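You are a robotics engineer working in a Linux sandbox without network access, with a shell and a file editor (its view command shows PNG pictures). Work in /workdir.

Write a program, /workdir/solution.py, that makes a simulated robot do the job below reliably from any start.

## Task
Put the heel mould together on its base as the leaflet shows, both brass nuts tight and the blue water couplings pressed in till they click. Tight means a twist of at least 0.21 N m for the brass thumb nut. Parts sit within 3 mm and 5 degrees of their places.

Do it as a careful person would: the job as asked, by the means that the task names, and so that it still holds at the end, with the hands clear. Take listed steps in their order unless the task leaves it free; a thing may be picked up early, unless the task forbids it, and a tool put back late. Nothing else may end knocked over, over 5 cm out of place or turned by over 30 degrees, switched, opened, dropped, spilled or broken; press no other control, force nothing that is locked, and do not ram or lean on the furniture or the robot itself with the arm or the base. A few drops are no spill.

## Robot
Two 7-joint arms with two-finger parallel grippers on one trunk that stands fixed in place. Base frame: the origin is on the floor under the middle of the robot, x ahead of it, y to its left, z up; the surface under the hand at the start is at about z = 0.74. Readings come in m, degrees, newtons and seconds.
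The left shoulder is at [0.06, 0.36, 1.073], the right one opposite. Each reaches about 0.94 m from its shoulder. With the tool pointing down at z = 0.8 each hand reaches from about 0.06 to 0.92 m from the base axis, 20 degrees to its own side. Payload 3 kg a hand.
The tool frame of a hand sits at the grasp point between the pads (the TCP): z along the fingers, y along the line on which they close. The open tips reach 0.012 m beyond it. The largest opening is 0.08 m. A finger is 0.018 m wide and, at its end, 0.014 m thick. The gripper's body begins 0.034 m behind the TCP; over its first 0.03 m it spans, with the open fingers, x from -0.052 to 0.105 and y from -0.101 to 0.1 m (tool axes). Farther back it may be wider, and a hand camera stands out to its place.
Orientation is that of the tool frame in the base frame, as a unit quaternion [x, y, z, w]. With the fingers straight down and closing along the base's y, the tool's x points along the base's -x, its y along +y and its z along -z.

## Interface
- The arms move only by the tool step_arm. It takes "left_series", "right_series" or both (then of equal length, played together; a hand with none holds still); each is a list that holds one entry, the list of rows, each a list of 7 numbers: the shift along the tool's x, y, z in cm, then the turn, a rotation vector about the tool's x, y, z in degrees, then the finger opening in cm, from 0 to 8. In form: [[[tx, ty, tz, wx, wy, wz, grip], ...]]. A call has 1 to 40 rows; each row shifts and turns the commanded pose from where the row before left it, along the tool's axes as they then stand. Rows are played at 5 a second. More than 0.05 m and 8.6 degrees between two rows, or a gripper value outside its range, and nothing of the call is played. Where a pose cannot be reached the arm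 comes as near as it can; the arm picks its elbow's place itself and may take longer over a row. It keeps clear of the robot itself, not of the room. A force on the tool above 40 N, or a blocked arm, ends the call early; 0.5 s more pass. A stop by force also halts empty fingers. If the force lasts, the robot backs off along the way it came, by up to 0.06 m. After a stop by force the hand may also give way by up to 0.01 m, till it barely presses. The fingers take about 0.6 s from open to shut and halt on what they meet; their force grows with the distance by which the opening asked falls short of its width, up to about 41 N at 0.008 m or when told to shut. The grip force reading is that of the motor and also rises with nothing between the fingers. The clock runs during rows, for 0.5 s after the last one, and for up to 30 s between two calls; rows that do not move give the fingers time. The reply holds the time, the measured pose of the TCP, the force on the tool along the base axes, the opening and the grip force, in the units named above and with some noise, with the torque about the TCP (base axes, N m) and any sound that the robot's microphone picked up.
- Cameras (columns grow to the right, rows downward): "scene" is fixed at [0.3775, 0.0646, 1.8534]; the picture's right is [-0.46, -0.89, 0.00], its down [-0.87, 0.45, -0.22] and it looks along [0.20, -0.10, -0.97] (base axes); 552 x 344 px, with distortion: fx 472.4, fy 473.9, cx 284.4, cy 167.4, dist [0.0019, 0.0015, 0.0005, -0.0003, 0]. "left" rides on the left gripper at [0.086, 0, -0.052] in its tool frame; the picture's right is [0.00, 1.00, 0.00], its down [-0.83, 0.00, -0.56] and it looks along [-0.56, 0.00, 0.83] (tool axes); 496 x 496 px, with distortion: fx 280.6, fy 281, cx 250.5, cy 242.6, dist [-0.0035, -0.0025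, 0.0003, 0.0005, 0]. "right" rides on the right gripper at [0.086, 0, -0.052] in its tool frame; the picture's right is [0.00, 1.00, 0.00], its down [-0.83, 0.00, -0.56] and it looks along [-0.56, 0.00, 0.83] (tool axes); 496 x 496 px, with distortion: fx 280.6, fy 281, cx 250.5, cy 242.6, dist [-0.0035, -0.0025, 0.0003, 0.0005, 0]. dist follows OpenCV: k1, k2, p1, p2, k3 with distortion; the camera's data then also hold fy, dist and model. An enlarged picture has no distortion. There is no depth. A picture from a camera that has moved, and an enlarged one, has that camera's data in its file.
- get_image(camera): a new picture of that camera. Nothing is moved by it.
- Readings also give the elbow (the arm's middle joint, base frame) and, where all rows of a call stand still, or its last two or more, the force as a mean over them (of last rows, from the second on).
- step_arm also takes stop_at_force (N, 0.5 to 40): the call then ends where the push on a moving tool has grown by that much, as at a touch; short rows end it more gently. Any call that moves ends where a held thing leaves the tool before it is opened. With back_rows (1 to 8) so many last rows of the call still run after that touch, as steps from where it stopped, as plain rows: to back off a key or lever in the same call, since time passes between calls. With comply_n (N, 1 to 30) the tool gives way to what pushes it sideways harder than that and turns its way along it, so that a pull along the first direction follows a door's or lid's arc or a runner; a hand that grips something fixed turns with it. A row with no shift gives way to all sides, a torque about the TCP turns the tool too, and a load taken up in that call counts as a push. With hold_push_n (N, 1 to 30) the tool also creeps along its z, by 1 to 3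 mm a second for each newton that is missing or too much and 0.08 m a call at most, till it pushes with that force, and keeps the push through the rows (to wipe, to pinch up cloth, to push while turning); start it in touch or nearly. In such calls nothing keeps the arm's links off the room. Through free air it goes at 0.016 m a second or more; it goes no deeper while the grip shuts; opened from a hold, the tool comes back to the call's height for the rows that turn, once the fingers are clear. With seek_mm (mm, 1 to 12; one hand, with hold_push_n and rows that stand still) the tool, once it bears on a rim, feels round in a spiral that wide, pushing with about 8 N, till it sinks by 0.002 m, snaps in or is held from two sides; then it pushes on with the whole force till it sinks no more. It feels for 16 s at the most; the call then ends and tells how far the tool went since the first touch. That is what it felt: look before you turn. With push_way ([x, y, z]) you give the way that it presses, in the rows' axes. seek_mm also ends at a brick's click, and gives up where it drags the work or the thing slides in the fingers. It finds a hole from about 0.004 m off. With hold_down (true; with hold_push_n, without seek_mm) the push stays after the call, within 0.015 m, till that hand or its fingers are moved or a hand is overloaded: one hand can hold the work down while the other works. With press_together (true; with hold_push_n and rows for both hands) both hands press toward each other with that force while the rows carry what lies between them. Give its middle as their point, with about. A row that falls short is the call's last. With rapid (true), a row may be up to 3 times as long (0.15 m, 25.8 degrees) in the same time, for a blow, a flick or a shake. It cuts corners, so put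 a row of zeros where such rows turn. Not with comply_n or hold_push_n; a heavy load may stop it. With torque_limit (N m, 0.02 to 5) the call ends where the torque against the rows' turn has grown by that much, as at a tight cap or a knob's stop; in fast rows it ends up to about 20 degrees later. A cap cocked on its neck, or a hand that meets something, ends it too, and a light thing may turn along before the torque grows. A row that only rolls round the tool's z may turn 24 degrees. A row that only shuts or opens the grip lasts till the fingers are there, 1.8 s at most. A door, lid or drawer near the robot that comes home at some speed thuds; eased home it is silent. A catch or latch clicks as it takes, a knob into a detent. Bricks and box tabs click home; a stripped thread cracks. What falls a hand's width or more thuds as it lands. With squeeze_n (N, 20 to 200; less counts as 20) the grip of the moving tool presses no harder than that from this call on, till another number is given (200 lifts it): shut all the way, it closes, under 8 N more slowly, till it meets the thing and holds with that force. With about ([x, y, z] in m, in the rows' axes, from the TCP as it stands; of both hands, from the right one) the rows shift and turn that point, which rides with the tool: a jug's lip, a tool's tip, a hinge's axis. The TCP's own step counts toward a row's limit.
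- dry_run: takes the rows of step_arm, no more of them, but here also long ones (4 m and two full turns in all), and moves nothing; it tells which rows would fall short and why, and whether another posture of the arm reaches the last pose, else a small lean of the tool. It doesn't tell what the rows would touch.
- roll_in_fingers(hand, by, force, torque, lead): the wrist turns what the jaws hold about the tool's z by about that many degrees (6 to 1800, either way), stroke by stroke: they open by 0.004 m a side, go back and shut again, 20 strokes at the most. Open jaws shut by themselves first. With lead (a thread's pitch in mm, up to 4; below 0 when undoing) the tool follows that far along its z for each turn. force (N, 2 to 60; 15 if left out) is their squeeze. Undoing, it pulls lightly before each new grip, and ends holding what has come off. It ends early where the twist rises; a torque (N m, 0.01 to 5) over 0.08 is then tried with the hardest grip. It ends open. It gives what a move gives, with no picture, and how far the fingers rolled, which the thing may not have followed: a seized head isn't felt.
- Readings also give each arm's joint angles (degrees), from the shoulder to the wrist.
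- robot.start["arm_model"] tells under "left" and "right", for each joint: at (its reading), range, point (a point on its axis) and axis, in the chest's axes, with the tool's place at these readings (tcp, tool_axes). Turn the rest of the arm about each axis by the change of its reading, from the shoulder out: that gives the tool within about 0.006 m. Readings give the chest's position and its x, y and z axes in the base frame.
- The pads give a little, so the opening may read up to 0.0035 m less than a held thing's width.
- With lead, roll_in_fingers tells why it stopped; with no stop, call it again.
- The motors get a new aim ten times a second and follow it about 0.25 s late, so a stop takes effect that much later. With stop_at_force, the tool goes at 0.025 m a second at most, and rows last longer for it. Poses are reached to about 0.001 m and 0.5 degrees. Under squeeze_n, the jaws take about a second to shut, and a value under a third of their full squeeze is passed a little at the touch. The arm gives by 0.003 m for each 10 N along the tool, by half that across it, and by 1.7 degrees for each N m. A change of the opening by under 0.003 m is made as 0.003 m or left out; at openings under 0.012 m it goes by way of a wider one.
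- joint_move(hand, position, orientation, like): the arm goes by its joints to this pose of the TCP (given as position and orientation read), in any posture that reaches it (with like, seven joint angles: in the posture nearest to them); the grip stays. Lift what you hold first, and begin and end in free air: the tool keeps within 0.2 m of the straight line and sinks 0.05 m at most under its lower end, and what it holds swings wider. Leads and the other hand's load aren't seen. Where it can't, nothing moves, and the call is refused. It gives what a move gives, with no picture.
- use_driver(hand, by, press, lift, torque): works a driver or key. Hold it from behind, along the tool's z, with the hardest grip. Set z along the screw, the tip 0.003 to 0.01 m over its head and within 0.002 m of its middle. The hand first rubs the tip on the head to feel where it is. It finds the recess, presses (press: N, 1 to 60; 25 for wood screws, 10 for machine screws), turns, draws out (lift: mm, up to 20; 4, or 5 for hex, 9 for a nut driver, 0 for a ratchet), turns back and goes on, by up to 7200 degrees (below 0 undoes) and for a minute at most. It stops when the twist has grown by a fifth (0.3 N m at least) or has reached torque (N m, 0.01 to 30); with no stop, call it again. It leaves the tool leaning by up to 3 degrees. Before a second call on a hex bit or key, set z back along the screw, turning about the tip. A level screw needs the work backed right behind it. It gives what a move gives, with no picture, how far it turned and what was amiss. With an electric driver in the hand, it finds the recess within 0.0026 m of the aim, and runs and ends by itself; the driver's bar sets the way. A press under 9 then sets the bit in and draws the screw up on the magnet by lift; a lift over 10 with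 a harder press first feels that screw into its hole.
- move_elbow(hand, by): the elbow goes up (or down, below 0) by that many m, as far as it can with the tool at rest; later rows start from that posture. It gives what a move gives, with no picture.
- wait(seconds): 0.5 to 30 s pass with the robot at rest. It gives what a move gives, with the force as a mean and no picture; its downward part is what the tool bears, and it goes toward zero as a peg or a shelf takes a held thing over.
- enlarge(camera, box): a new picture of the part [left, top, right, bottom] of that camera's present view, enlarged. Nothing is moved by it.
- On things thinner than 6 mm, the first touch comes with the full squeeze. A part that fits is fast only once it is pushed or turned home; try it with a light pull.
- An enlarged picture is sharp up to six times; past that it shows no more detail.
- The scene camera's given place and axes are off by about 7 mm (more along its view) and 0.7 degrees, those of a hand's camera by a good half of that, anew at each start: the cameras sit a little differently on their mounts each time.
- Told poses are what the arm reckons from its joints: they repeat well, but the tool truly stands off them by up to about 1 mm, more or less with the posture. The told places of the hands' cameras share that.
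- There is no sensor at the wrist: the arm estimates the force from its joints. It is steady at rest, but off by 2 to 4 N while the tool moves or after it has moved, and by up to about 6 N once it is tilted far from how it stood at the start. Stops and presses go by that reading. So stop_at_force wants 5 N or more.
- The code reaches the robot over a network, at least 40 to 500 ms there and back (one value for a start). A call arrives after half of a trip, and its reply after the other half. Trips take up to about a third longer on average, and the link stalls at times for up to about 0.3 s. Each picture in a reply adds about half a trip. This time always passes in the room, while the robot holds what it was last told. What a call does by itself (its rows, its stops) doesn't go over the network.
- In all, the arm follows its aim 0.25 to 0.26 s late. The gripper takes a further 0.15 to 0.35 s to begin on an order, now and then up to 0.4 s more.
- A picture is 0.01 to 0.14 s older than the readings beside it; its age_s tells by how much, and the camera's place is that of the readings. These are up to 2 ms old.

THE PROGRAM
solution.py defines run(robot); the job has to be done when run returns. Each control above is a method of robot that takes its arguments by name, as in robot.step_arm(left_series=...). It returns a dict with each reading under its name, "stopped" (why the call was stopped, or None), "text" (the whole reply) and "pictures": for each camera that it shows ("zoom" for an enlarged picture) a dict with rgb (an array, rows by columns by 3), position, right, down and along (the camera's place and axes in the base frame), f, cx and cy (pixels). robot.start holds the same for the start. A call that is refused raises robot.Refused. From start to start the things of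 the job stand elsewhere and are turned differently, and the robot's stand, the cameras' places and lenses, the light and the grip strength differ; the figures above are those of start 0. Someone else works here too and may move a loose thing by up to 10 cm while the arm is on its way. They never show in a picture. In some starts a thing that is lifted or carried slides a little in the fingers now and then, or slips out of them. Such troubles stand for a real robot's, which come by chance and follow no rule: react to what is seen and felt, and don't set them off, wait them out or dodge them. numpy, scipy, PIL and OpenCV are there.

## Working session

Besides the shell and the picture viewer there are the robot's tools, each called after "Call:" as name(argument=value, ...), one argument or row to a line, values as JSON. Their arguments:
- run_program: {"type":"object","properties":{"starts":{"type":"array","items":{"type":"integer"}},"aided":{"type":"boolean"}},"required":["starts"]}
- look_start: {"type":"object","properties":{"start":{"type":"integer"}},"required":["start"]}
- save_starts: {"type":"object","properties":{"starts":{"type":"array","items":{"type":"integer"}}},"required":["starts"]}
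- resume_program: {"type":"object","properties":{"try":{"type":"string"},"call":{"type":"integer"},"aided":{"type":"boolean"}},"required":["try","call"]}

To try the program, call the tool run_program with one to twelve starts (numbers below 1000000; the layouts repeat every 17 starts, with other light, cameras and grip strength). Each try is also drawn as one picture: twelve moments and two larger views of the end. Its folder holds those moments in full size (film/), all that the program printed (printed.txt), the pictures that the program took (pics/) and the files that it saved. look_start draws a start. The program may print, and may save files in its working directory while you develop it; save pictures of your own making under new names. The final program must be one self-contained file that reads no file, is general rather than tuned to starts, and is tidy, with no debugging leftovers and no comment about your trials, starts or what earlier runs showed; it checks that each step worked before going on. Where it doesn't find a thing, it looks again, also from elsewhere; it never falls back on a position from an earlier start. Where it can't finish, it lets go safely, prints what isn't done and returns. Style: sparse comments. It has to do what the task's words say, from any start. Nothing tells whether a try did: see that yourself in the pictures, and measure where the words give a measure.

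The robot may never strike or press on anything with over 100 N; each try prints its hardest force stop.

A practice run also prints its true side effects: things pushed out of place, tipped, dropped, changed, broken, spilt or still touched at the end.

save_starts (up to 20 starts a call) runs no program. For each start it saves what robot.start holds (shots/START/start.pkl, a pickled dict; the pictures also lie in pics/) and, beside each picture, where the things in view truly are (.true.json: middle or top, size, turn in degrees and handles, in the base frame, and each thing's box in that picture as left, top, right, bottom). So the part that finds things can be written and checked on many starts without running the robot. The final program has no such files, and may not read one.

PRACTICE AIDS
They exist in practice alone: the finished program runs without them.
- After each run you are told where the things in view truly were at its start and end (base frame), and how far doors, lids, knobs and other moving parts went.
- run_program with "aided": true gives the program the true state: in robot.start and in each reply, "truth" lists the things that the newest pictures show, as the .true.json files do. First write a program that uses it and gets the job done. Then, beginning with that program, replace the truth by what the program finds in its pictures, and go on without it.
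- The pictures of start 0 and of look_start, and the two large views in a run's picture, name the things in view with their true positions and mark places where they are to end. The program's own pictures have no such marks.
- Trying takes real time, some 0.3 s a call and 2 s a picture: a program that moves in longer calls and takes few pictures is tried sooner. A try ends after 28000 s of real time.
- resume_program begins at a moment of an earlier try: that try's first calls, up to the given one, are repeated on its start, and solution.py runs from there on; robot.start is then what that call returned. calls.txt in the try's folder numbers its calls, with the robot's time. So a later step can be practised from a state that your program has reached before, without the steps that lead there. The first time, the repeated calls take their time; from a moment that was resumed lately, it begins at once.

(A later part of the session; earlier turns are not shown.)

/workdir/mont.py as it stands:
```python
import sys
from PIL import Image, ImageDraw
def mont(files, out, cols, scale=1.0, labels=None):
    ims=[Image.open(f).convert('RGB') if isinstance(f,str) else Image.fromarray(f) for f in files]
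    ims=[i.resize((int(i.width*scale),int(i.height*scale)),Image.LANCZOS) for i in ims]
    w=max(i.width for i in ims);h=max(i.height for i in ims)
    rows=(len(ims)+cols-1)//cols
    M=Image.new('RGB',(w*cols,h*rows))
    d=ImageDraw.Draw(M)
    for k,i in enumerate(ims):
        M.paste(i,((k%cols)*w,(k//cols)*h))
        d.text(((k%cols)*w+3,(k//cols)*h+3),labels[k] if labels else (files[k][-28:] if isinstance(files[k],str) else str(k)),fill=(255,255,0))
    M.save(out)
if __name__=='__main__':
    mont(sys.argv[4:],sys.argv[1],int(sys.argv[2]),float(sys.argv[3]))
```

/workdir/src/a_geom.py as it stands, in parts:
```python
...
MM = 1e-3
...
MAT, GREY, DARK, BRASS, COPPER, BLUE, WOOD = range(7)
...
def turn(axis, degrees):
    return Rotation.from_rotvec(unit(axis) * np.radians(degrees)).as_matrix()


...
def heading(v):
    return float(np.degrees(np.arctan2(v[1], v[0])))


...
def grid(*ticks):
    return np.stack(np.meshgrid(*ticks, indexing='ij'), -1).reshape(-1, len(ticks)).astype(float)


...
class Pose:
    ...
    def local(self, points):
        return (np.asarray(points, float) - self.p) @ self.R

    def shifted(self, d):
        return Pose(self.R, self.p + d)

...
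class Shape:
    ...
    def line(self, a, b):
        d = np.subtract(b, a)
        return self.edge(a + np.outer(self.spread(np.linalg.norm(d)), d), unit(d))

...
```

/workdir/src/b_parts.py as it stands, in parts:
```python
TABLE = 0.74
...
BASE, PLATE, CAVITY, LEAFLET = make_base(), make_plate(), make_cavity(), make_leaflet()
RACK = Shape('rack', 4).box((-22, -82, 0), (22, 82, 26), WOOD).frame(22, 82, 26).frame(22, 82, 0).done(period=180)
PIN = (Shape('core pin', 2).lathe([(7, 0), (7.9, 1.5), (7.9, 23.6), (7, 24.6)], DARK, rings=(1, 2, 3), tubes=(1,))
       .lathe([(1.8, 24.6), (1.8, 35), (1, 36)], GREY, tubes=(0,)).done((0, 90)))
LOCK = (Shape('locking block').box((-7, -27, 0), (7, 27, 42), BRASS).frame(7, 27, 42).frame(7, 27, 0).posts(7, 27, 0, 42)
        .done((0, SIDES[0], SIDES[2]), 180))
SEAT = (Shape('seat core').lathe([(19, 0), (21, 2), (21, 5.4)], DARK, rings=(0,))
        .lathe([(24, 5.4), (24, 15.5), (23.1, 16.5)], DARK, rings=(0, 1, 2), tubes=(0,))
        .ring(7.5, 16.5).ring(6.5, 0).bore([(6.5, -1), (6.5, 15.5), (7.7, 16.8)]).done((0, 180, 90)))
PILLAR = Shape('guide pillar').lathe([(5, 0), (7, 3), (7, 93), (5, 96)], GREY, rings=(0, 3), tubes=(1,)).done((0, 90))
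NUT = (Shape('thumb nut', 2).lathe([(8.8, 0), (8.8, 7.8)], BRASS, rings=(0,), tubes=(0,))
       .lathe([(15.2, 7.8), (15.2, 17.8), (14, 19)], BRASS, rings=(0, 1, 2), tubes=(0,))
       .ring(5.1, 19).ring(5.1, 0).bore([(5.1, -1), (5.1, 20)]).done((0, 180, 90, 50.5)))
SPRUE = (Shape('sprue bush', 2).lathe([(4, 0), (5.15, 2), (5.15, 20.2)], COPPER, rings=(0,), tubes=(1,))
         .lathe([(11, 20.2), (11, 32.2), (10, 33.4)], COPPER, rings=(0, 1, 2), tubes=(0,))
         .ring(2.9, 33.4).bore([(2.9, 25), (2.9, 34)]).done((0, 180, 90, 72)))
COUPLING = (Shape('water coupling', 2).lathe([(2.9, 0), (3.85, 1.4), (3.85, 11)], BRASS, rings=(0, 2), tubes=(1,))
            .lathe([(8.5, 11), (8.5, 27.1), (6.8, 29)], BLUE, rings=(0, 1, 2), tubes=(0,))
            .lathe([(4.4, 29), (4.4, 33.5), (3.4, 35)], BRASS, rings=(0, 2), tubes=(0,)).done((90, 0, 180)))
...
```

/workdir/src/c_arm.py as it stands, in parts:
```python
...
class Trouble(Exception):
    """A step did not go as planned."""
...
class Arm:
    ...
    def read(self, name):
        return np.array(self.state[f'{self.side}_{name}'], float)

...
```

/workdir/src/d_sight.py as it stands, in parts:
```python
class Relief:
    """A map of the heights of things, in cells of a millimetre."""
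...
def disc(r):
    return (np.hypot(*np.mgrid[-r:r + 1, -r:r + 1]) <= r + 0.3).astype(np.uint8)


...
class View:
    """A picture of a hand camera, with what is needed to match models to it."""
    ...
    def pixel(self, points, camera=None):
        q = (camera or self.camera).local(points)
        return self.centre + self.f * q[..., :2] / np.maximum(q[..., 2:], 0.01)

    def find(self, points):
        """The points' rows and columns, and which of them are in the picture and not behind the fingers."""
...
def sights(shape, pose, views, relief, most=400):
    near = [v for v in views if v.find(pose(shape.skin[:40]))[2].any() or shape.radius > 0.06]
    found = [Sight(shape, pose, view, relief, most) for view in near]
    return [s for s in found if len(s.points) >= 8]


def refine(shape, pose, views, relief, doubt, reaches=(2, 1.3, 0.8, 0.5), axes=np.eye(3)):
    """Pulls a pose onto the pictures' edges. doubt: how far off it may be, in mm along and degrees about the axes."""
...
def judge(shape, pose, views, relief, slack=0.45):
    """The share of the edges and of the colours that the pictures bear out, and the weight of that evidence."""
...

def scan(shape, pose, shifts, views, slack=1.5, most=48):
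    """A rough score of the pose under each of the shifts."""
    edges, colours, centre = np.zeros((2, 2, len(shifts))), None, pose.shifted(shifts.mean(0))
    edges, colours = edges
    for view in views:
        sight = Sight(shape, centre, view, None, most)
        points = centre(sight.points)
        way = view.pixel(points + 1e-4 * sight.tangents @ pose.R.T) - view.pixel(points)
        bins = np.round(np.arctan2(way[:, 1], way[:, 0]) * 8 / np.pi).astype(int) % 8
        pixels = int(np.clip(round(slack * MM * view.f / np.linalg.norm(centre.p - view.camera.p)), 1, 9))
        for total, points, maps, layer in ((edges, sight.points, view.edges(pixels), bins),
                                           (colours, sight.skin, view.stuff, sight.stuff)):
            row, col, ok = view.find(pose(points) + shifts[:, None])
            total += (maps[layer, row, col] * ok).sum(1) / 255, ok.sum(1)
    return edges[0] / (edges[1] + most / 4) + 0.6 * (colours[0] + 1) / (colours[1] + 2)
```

Call:
run_program(
  starts=[36],
)

```text
start 36: the program ran to its end; ended at 52 s after 51 calls; force stops 0; side effects: none; picture: runs/011_start36/film.png
truly, at the start (base frame, m): mould cover plate middle [0.878, 0.085, 0.748], turned -88.0 degrees; core pin middle [0.669, 0.162, 0.758], turned 47.0 degrees; cavity block middle [0.586, 0.297, 0.766], turned 51.0 degrees; cavity block middle [0.743, 0.307, 0.766], turned 34.0 degrees; brass locking block middle [0.821, 0.298, 0.761], turned 54.0 degrees; seat core middle [0.67, 0.379, 0.748], turned 97.0 degrees; guide pillar middle [0.865, 0.385, 0.792], turned -90.0 degrees; copper sprue bush middle [0.925, 0.409, 0.756], turned 84.0 degrees; core pin middle [0.806, 0.078, 0.758], turned 137.0 degrees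; cavity block middle [0.522, -0.097, 0.766], turned 168.0 degrees; cavity block middle [0.624, -0.034, 0.766], turned -88.0 degrees; brass locking block middle [0.599, 0.086, 0.761], turned 48.0 degrees; seat core middle [0.61, -0.114, 0.748], turned -93.0 degrees; guide pillar middle [0.879, -0.225, 0.792], turned -103.0 degrees; copper sprue bush middle [0.809, -0.111, 0.756], turned -163.0 degrees; brass thumb nut middle [0.797, 0.449, 0.749], turned -170.0 degrees
truly, at the end (base frame, m): mould cover plate middle [0.878, 0.085, 0.748], turned -88.0 degrees; core pin middle [0.669, 0.162, 0.758], turned 47.0 degrees; cavity block middle [0.586, 0.297, 0.766], turned 51.0 degrees; cavity block middle [0.743, 0.307, 0.766], turned 34.0 degrees; brass locking block middle [0.821, 0.298, 0.761], turned 54.0 degrees; seat core middle [0.67, 0.379, 0.748], turned 97.0 degrees; guide pillar middle [0.865, 0.385, 0.792], turned -90.0 degrees; copper sprue bush middle [0.925, 0.409, 0.756], turned 84.0 degrees; core pin middle [0.806, 0.078, 0.758], turned 137.0 degrees; cavity block middle [0.522, -0.097, 0.766], turned 168.0 degrees; cavity block middle [0.624, -0.034, 0.766], turned -88.0 degrees; brass locking block middle [0.599, 0.086, 0.761], turned 48.0 degrees; seat core middle [0.61, -0.114, 0.748], turned -93.0 degrees; copper sprue bush middle [0.809, -0.111, 0.756], turned -163.0 degrees; brass thumb nut middle [0.797, 0.449, 0.749], turned -170.0 degrees; water coupling middle [0.575, 0.225, 0.748], turned -141.0 degrees
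```

```bash
cd /workdir && cat > off.py <<'E'
"offline harness"
import pickle,glob,sys,time,json,re,os
for f in sorted(glob.glob('/workdir/src/[a-y]_*.py')): exec(compile(open(f).read(),f,'exec'))
from mont import mont
np.set_printoptions(suppress=True,linewidth=170)
def load(f):
    start,out=pickle.load(open(f,'rb')); st=dict(start); arms={s:Arm(None,st,s) for s in ('left','right')}; views=[]
    for side,pic,state in out:
        st.update({k:v for k,v in state.items() if k!='pictures'}); views.append(View(pic,arms[side]))
    return arms,views
def draw(v,things,relief=None,k=2):
    im=cv2.resize((255*(v.rgb/255.)**0.75).astype(np.uint8),None,fx=k,fy=k)
    for sh,T in things:
        for s in sights(sh,T,[v],relief or Relief()):
            P=T(s.points); t=s.tangents@T.R.T*sh.pitch*MM*.3
            for a,b in zip(v.pixel(P-t),v.pixel(P+t)):
                cv2.line(im,tuple((((a+.5)*k-.5)*16).astype(int).tolist()),tuple((((b+.5)*k-.5)*16).astype(int).tolist()),(255,0,0),1,cv2.LINE_AA,4)
    return im[::-1,::-1].copy()
PAL=np.array([(40,70,110),(200,200,200),(70,40,70),(255,220,0),(255,80,30),(0,60,255),(150,110,70)])
def paint(v):
    s=v.stuff/255.; s=s*np.array([1,1,1.05,1,1,1,.9])[:,None,None]
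    im=(PAL[s.argmax(0)]*s.max(0).clip(0,1)[...,None]).astype(np.uint8); im[v.hand<9]=(0,120,0); return im[::-1,::-1].copy()
E
cat > t3.py <<'E'
exec(open('off.py').read())
arms,views=load('runs/011_start36/survey.pkl')
ims=[v.rgb[::-1,::-1].copy() for v in views[:12]]
mont(ims[:6]+[paint(v) for v in views[:6]]+ims[6:]+[paint(v) for v in views[6:12]],'v/a.png',6,0.52)
print(arms['left'].lens.p,arms['left'].lens.R.round(4))
E
python3 t3.py
```

```text
[ 0.0862  0.0001 -0.0523] [[ 0.0008 -0.8273 -0.5617]
 [ 1.      0.0016 -0.001 ]
 [ 0.0017 -0.5617  0.8273]]
```

View /workdir/v/a.png

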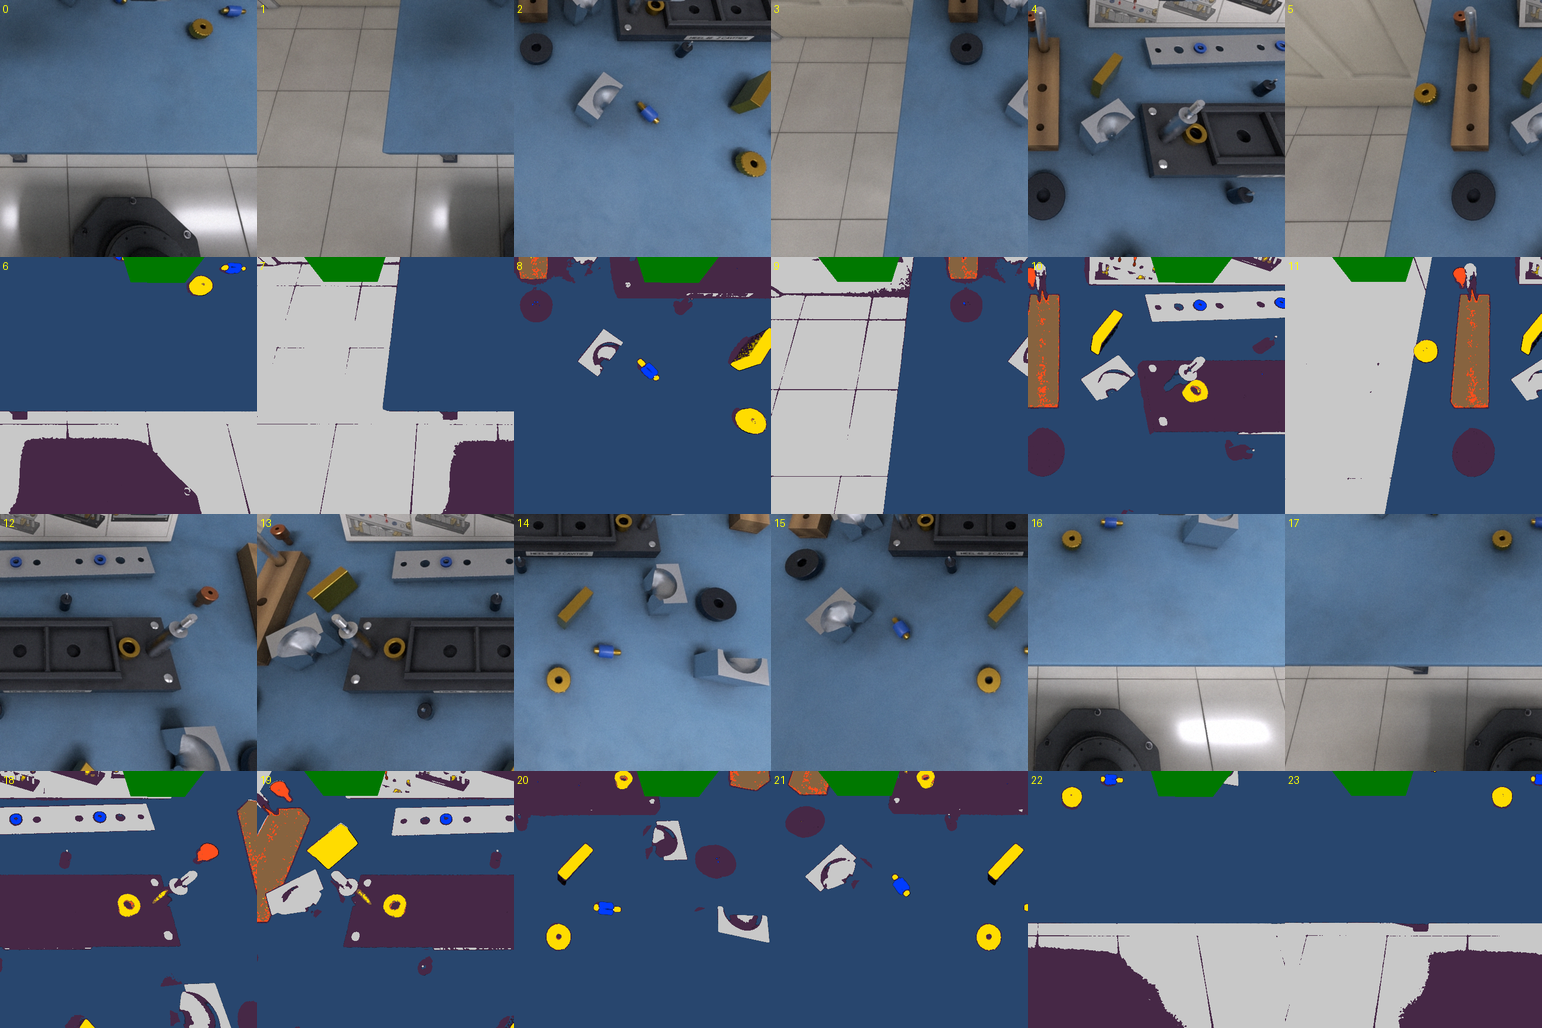

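```bash
cd /workdir && cat > src/e_bench.py <<'E'


CELL = 2 * MM
FLAT = (4, 4, 0.3, 0.1, 0.1, 6)
MAIN_STUFF = {CAVITY: GREY, SEAT: DARK, LOCK: BRASS, NUT: BRASS, SPRUE: COPPER, COUPLING: BLUE, PIN: DARK, PILLAR: GREY}


class Thing:
    def __init__(self, shape, pose):
        self.shape, self.pose, self.slot = shape, pose, None

    @property
    def middle(self):
        return self.pose(self.shape.middle)


def from_above(views, layers, height):
    """The mean of the views' layers on a level plane, and how many views show each cell."""
    size = (Relief.SIZE[1] // 2, Relief.SIZE[0] // 2)
    total = np.zeros((*size[::-1], 2), np.float32)
    for view, (layer, valid) in zip(views, layers):
        camera = view.camera
        lens = np.c_[view.f * np.eye(3)[:, :2], np.r_[view.centre, 1]]
        H = lens @ np.c_[camera.R[1] * CELL, camera.R[0] * CELL, camera.local(np.r_[Relief.LOW, TABLE + height])]
        total += cv2.warpPerspective(np.dstack([layer * valid, valid]).astype(np.float32), H, size, flags=cv2.WARP_INVERSE_MAP | cv2.INTER_LINEAR)
    return total[..., 0] / np.maximum(total[..., 1], 0.5), total[..., 1]


def tints(views, stuff):
    return [(view.stuff[stuff] / 255, view.hand > 1) for view in views]


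def peaks(image, apart, least, most=30):
    """The places (in m) of the highest local maxima of a map made by from_above."""
    rows, cols = np.nonzero((image >= cv2.dilate(image, disc(apart))) & (image > least))
    found = []
    for i in np.argsort(-image[rows, cols]):
        place = Relief.LOW + CELL * np.array([rows[i], cols[i]])
        if len(found) < most and all(np.linalg.norm(place - other) > apart * CELL for other in found):
            found.append(place)
    return found


def slabs(views, stuff, width, length, height, yaws, most):
    """Rough poses of oblongs of one colour on the mat."""
    tint, mat = from_above(views, tints(views, stuff), height)[0], from_above(views, tints(views, MAT), height)[0]
    half = int(np.hypot(width, length) / 4 + 12)
    cells, scores = grid(range(-half, half + 1), range(-half, half + 1), [0]) * 2, []
    for yaw in yaws:
        out = (np.abs(cells @ turn(Z, yaw))[:, :2] - (width / 2, length / 2)).max(1).reshape(2 * half + 1, -1)
        inner, halo = (out < 0) / (out < 0).sum(), ((out > 2) & (out < 16)) / ((out > 2) & (out < 16)).sum()
        scores.append(cv2.filter2D(tint, -1, inner - halo) + 0.3 * cv2.filter2D(mat, -1, halo - inner))
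    found = peaks(np.max(scores, 0), 30, 0.4, most)
    return [Pose(turn(Z, yaws[np.argmax(np.array(scores)[(slice(None), *np.round((p - Relief.LOW) / CELL).astype(int))])]), (*p, TABLE))
            for p in found]


def square(reach, step, heights=(0,)):
    ticks = np.arange(-int(reach / step), int(reach / step) + 1) * step
    return grid(ticks, ticks, heights) * MM


def settle(shape, pose, views, relief, reach=6, turns=(0,), doubt=FLAT):
    """A search about a rough pose, then a fine fit."""
    shifts, tries = square(reach, 1.5 if reach < 10 else 2), []
    for degrees in turns:
        turned = pose.turned(turn(Z, degrees), pose(shape.middle))
        score = scan(shape, turned, shifts, views, relief, most=48 if shape.radius < 0.06 else 150)
        tries.append((score.max(), turned.shifted(shifts[score.argmax()])))
    return refine(shape, max(tries, key=lambda t: t[0])[1], views, relief, doubt)


def calibrate(views, base):
    """Finds how each camera truly sits on its hand, from where the base appears in its pictures."""
    arms, bare = list({view.arm.side: view.arm for view in views}.values()), Relief()
    views = [v for v in views if v.find(base(BASE.points))[2].mean() > 0.3]

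    def unpack(x):
        mounts = {arm: Pose(Rotation.from_rotvec(x[7 + 6 * i:10 + 6 * i] * MM).as_matrix(), x[4 + 6 * i:7 + 6 * i] * MM)
                  for i, arm in enumerate(arms)}
        return Pose(turn(Z, x[3]) @ first.R, first.p + x[:3] * MM), mounts

    def misses(x):
        pose, mounts = unpack(x)
        off = [((v.pixel(pose(marks), v.told @ mounts[v.arm]) - seen) * scale).ravel() for v, marks, seen, scale in sightings]
        off = np.concatenate(off) / 0.4
        return np.r_[np.sign(off) * np.sqrt(4 * np.log1p(off ** 2 / 4)), x[2], x[4:] / np.tile([3, 3, 3, 6, 6, 6], len(arms))]

    first, x = base, np.zeros(4 + 6 * len(arms))
    for reach, turns, doubt in ((14, (-2, 0, 2), (4, 4, 3, 0.4, 0.4, 2)), (4.5, (0,), (2, 2, 1, 0.2, 0.2, 1)), (0, (0,), (1, 1, 0.5, 0.1, 0.1, 0.3))):
        sightings = []
        for view in views:
            pose = settle(BASE, base, [view], bare, reach, turns, doubt)
            if judge(BASE, pose, [view], bare, 0.7)[0] > 0.4:
                shown = BASE.points[view.find(pose(BASE.points))[2]]
                marks = shown.mean(0) + np.outer((-1, 1), Y * shown[:, 1].std())
                sightings.append((view, marks, view.pixel(pose(marks)), np.linalg.norm(pose(marks[0]) - view.camera.p) / view.f / MM))
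        if len(sightings) < 6:
            raise Trouble('the base is not seen well enough to calibrate the cameras')
        x = least_squares(misses, x).x
        base, mounts = unpack(x)
        for arm in arms:
            arm.mount = mounts[arm]
        note('calibrate', len(sightings), len(views), x.round(2), np.abs(misses(x)[:4 * len(sightings)]).mean() * 0.4)
    return base
E
python3 - <<'E'
s=open('/workdir/src/d_sight.py').read()
a=s.index('def scan(')
s=s[:a]+'''def scan(shape, pose, shifts, views, relief, most=48):
    """A rough score of the pose under each of the shifts."""
    edges, colours = np.zeros((2, 2, len(shifts)))
    centre = pose.shifted(shifts[len(shifts) // 2])
    for sight in sights(shape, centre, views, relief, most):
        view, points = sight.view, centre(sight.points)
        way = view.pixel(points + 1e-4 * sight.tangents @ pose.R.T) - view.pixel(points)
        bins = np.round(np.arctan2(way[:, 1], way[:, 0]) * 8 / np.pi).astype(int) % 8
        slack = int(np.clip(round(1.1 * MM * view.f / np.linalg.norm(centre.p - view.camera.p)), 1, 9))
        for total, points, maps, layer in ((edges, sight.points, view.edges(slack), bins),
                                           (colours, sight.skin, view.stuff, sight.stuff)):
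            row, col, ok = view.find(pose(points) + shifts[:, None])
            total += (maps[layer, row, col] * ok).sum(1) / 255, ok.sum(1)
    return edges[0] / (edges[1] + most / 4) + 0.6 * (colours[0] + 1) / (colours[1] + 2)
'''
open('/workdir/src/d_sight.py','w').write(s)
E
cat > src/a_note.py <<'E'


def note(*words):
    print(*[np.round(w, 2) if isinstance(w, (float, np.floating)) else w for w in words])
E
cat > t3.py <<'E'
exec(open('off.py').read())
arms,views=load('runs/011_start36/survey.pkl')
t=time.time()
B=slabs(views,DARK,90,300,22,np.arange(-20,21,2.5),2); print([(b.p,heading(b.R[:,0])) for b in B],time.time()-t)
base=calibrate(views,B[0]); print(base.p,heading(base.R[:,0]),time.time()-t)
R=slabs(views,WOOD,44,164,26,np.arange(55,126,5),3); print([(b.p,heading(b.R[:,0])) for b in R],time.time()-t)
P=slabs(views,GREY,52,286,12,np.arange(-20,21,2.5),3); print([(b.p,heading(b.R[:,0])) for b in P],time.time()-t)
th=[(BASE,base)]; rel=Relief()
for sh,ps in ((RACK,R),(PLATE,P)):
    for p in ps:
        p=settle(sh,p,views,rel,6,(-2,0,2)); print(sh.name,p.p,heading(p.R[:,0]),judge(sh,p,views,rel)); th.append((sh,p))
L=settle(LEAFLET,base.shifted(X*.193),views,rel,30,(-3,0,3)); print(base.local(L.p),heading(L.R[:,0]),judge(LEAFLET,L,views,rel)); th.append((LEAFLET,L))
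print(time.time()-t)
mont([draw(views[i],th) for i in (4,5,16,17)],'v/a.png',2,0.7)
E
python3 t3.py
```

```text
[] 0.6732621192932129Traceback (most recent call last):
  File "/workdir/t3.py", line 5, in <module>
    base=calibrate(views,B[0]); print(base.p,heading(base.R[:,0]),time.time()-t)
                         ~^^^
IndexError: list index out of range
```

View /workdir/v/a.png

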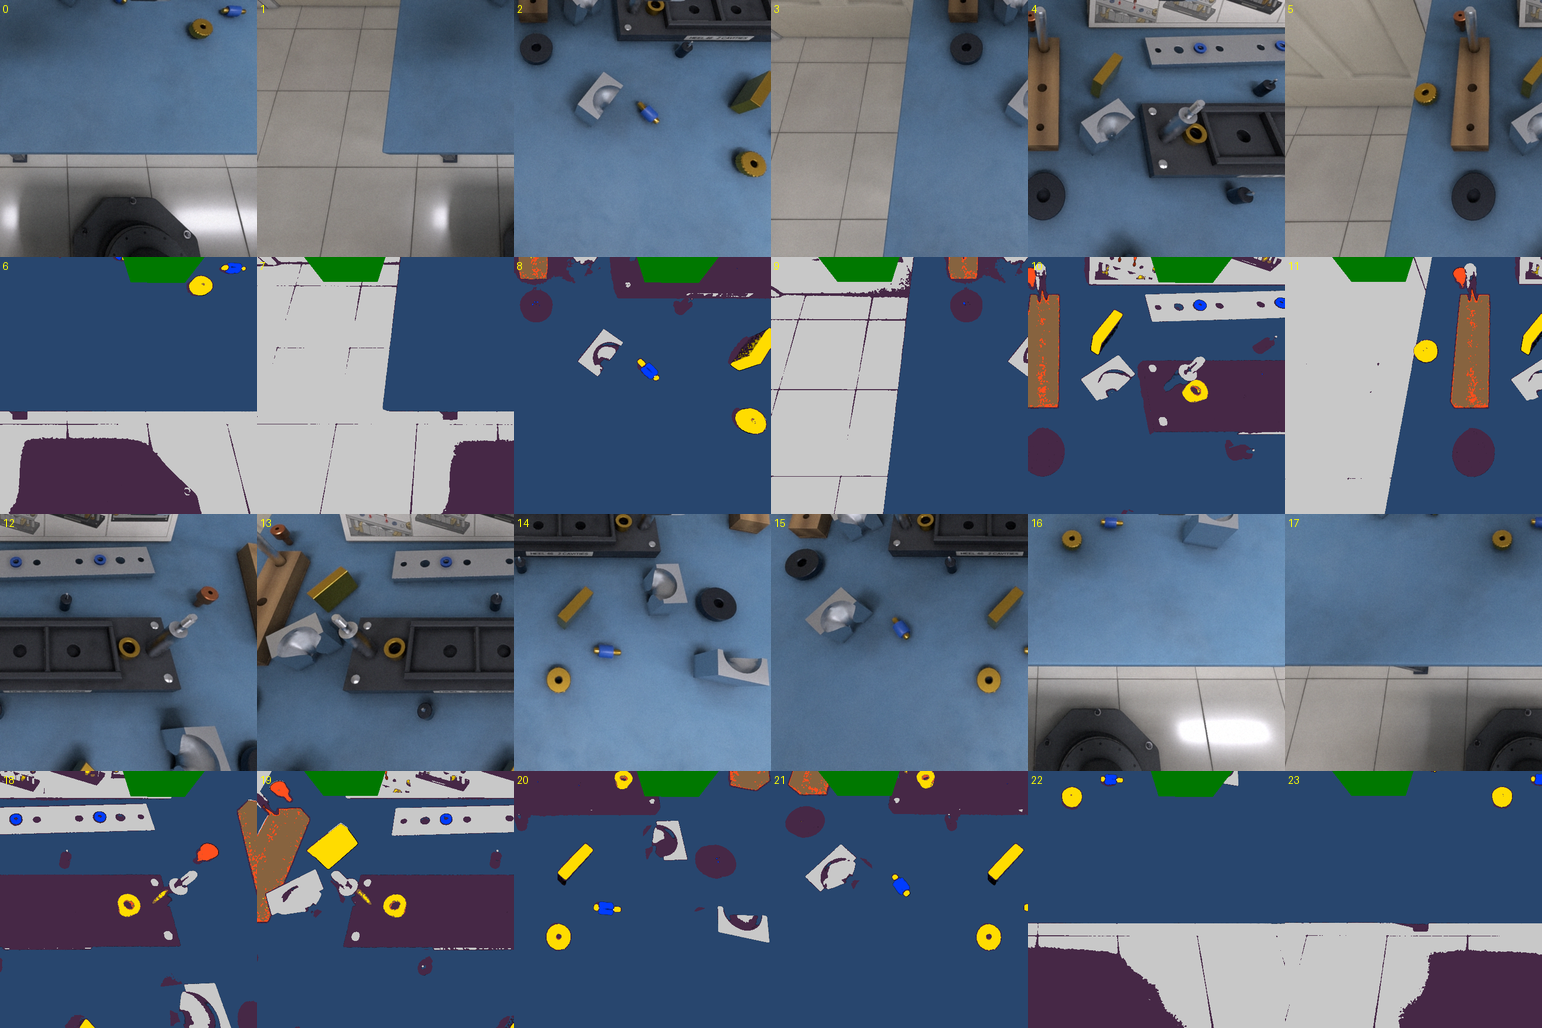

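```bash
cd /workdir && cat > t4.py <<'E'
exec(open('off.py').read())
arms,views=load('runs/011_start36/survey.pkl')
a,n=from_above(views,tints(views,DARK),.022); print(a.shape,a.max(),n.max(),a.dtype,(a>.5).sum())
E
python3 t4.py
```

```text
(525, 750) 1.0 8.0 float32 36790
```

```bash
cd /workdir && cat >> t4.py <<'E'
op=peaks
def peaks(im,*a):
    print(im.shape,im.dtype,im.max(),np.unravel_index(im.argmax(),im.shape)); return op(im,*a)
print(slabs(views,DARK,90,300,22,np.arange(-20,21,2.5),2))
E
python3 t4.py
```

```text
(525, 750) 1.0 8.0 float32 36790
(525, 750) float32 0.05153506 (np.int64(232), np.int64(575))
[]
```

```bash
cd /workdir && sed -i 's/np.r_\[Relief.LOW, TABLE + height\]/np.r_[Relief.LOW, TABLE + height * MM]/' src/e_bench.py && python3 t3.py
```

```text
[(array([0.732, 0.112, 0.74 ]), 0.0), (array([0.258, 0.136, 0.74 ]), 0.0)] 0.7139689922332764
calibrate 8 8 [ 0.13 -4.96  0.79  0.05 -2.47 -3.66 -0.41  1.1  -2.23 -1.88  2.34  1.02  3.35 -1.97  2.42 -2.91] 0.14
calibrate 8 8 [ 0.14 -5.11  0.65  0.07 -2.44 -3.62 -0.15  1.66 -2.82 -2.25  2.37  1.09  3.27 -1.5   1.55 -2.62] 0.13
calibrate 8 8 [ 0.24 -5.24  0.51  0.08 -2.46 -3.64 -0.07  1.52 -2.92 -2.39  2.43  1.21  3.26 -1.2   0.87 -2.45] 0.11
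[0.73224436 0.10676465 0.74051125] 0.07953542022905431 1.9840638637542725
[(array([0.796, 0.386, 0.74 ]), 89.99999999999999), (array([ 0.814, -0.21 ,  0.74 ]), 75.0), (array([ 0.736, -0.334,  0.74 ]), 100.0)] 2.845878839492798
[(array([0.874, 0.086, 0.74 ]), 0.0), (array([0.944, 0.176, 0.74 ]), 0.0), (array([0.946, 0.038, 0.74 ]), 0.0)] 3.519421100616455
rack [0.80197682 0.3871779  0.74020213] 90.14226155883111 (np.float64(0.8084351739804687), np.float64(0.9132582004764523), np.float64(10.066407471250573))
rack [ 0.81759834 -0.20989842  0.74037037] 77.33038079245266 (np.float64(0.8187754975362641), np.float64(0.9121276754976799), np.float64(9.107233776512023))
rack [ 0.73388822 -0.33688658  0.7397893 ] 97.34321029437089 (np.float64(0.12094908461053745), np.float64(0.8446747587924058), np.float64(-3.2982609431477923))
cover plate [0.87483129 0.08658358 0.74021675] 2.0253185298311274 (np.float64(0.7213956032748619), np.float64(0.9888154628940184), np.float64(15.719389661960589))
cover plate [0.94670609 0.17227857 0.73999991] -1.3449765871327612 (np.float64(0.16372843338791174), np.float64(0.9421865715983363), np.float64(-2.0120525897565615))
cover plate [0.95192143 0.04004491 0.74002343] 0.1533666080243594 (np.float64(0.2913275172032141), np.float64(0.9538080096903626), np.float64(1.6267848893897559))
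[ 0.19465492 -0.00008835 -0.00003837] 0.06503298491750162 (np.float64(0.7936385022111037), np.float64(0.9866618252239167), np.float64(8.898137762244065))
5.737072706222534
```

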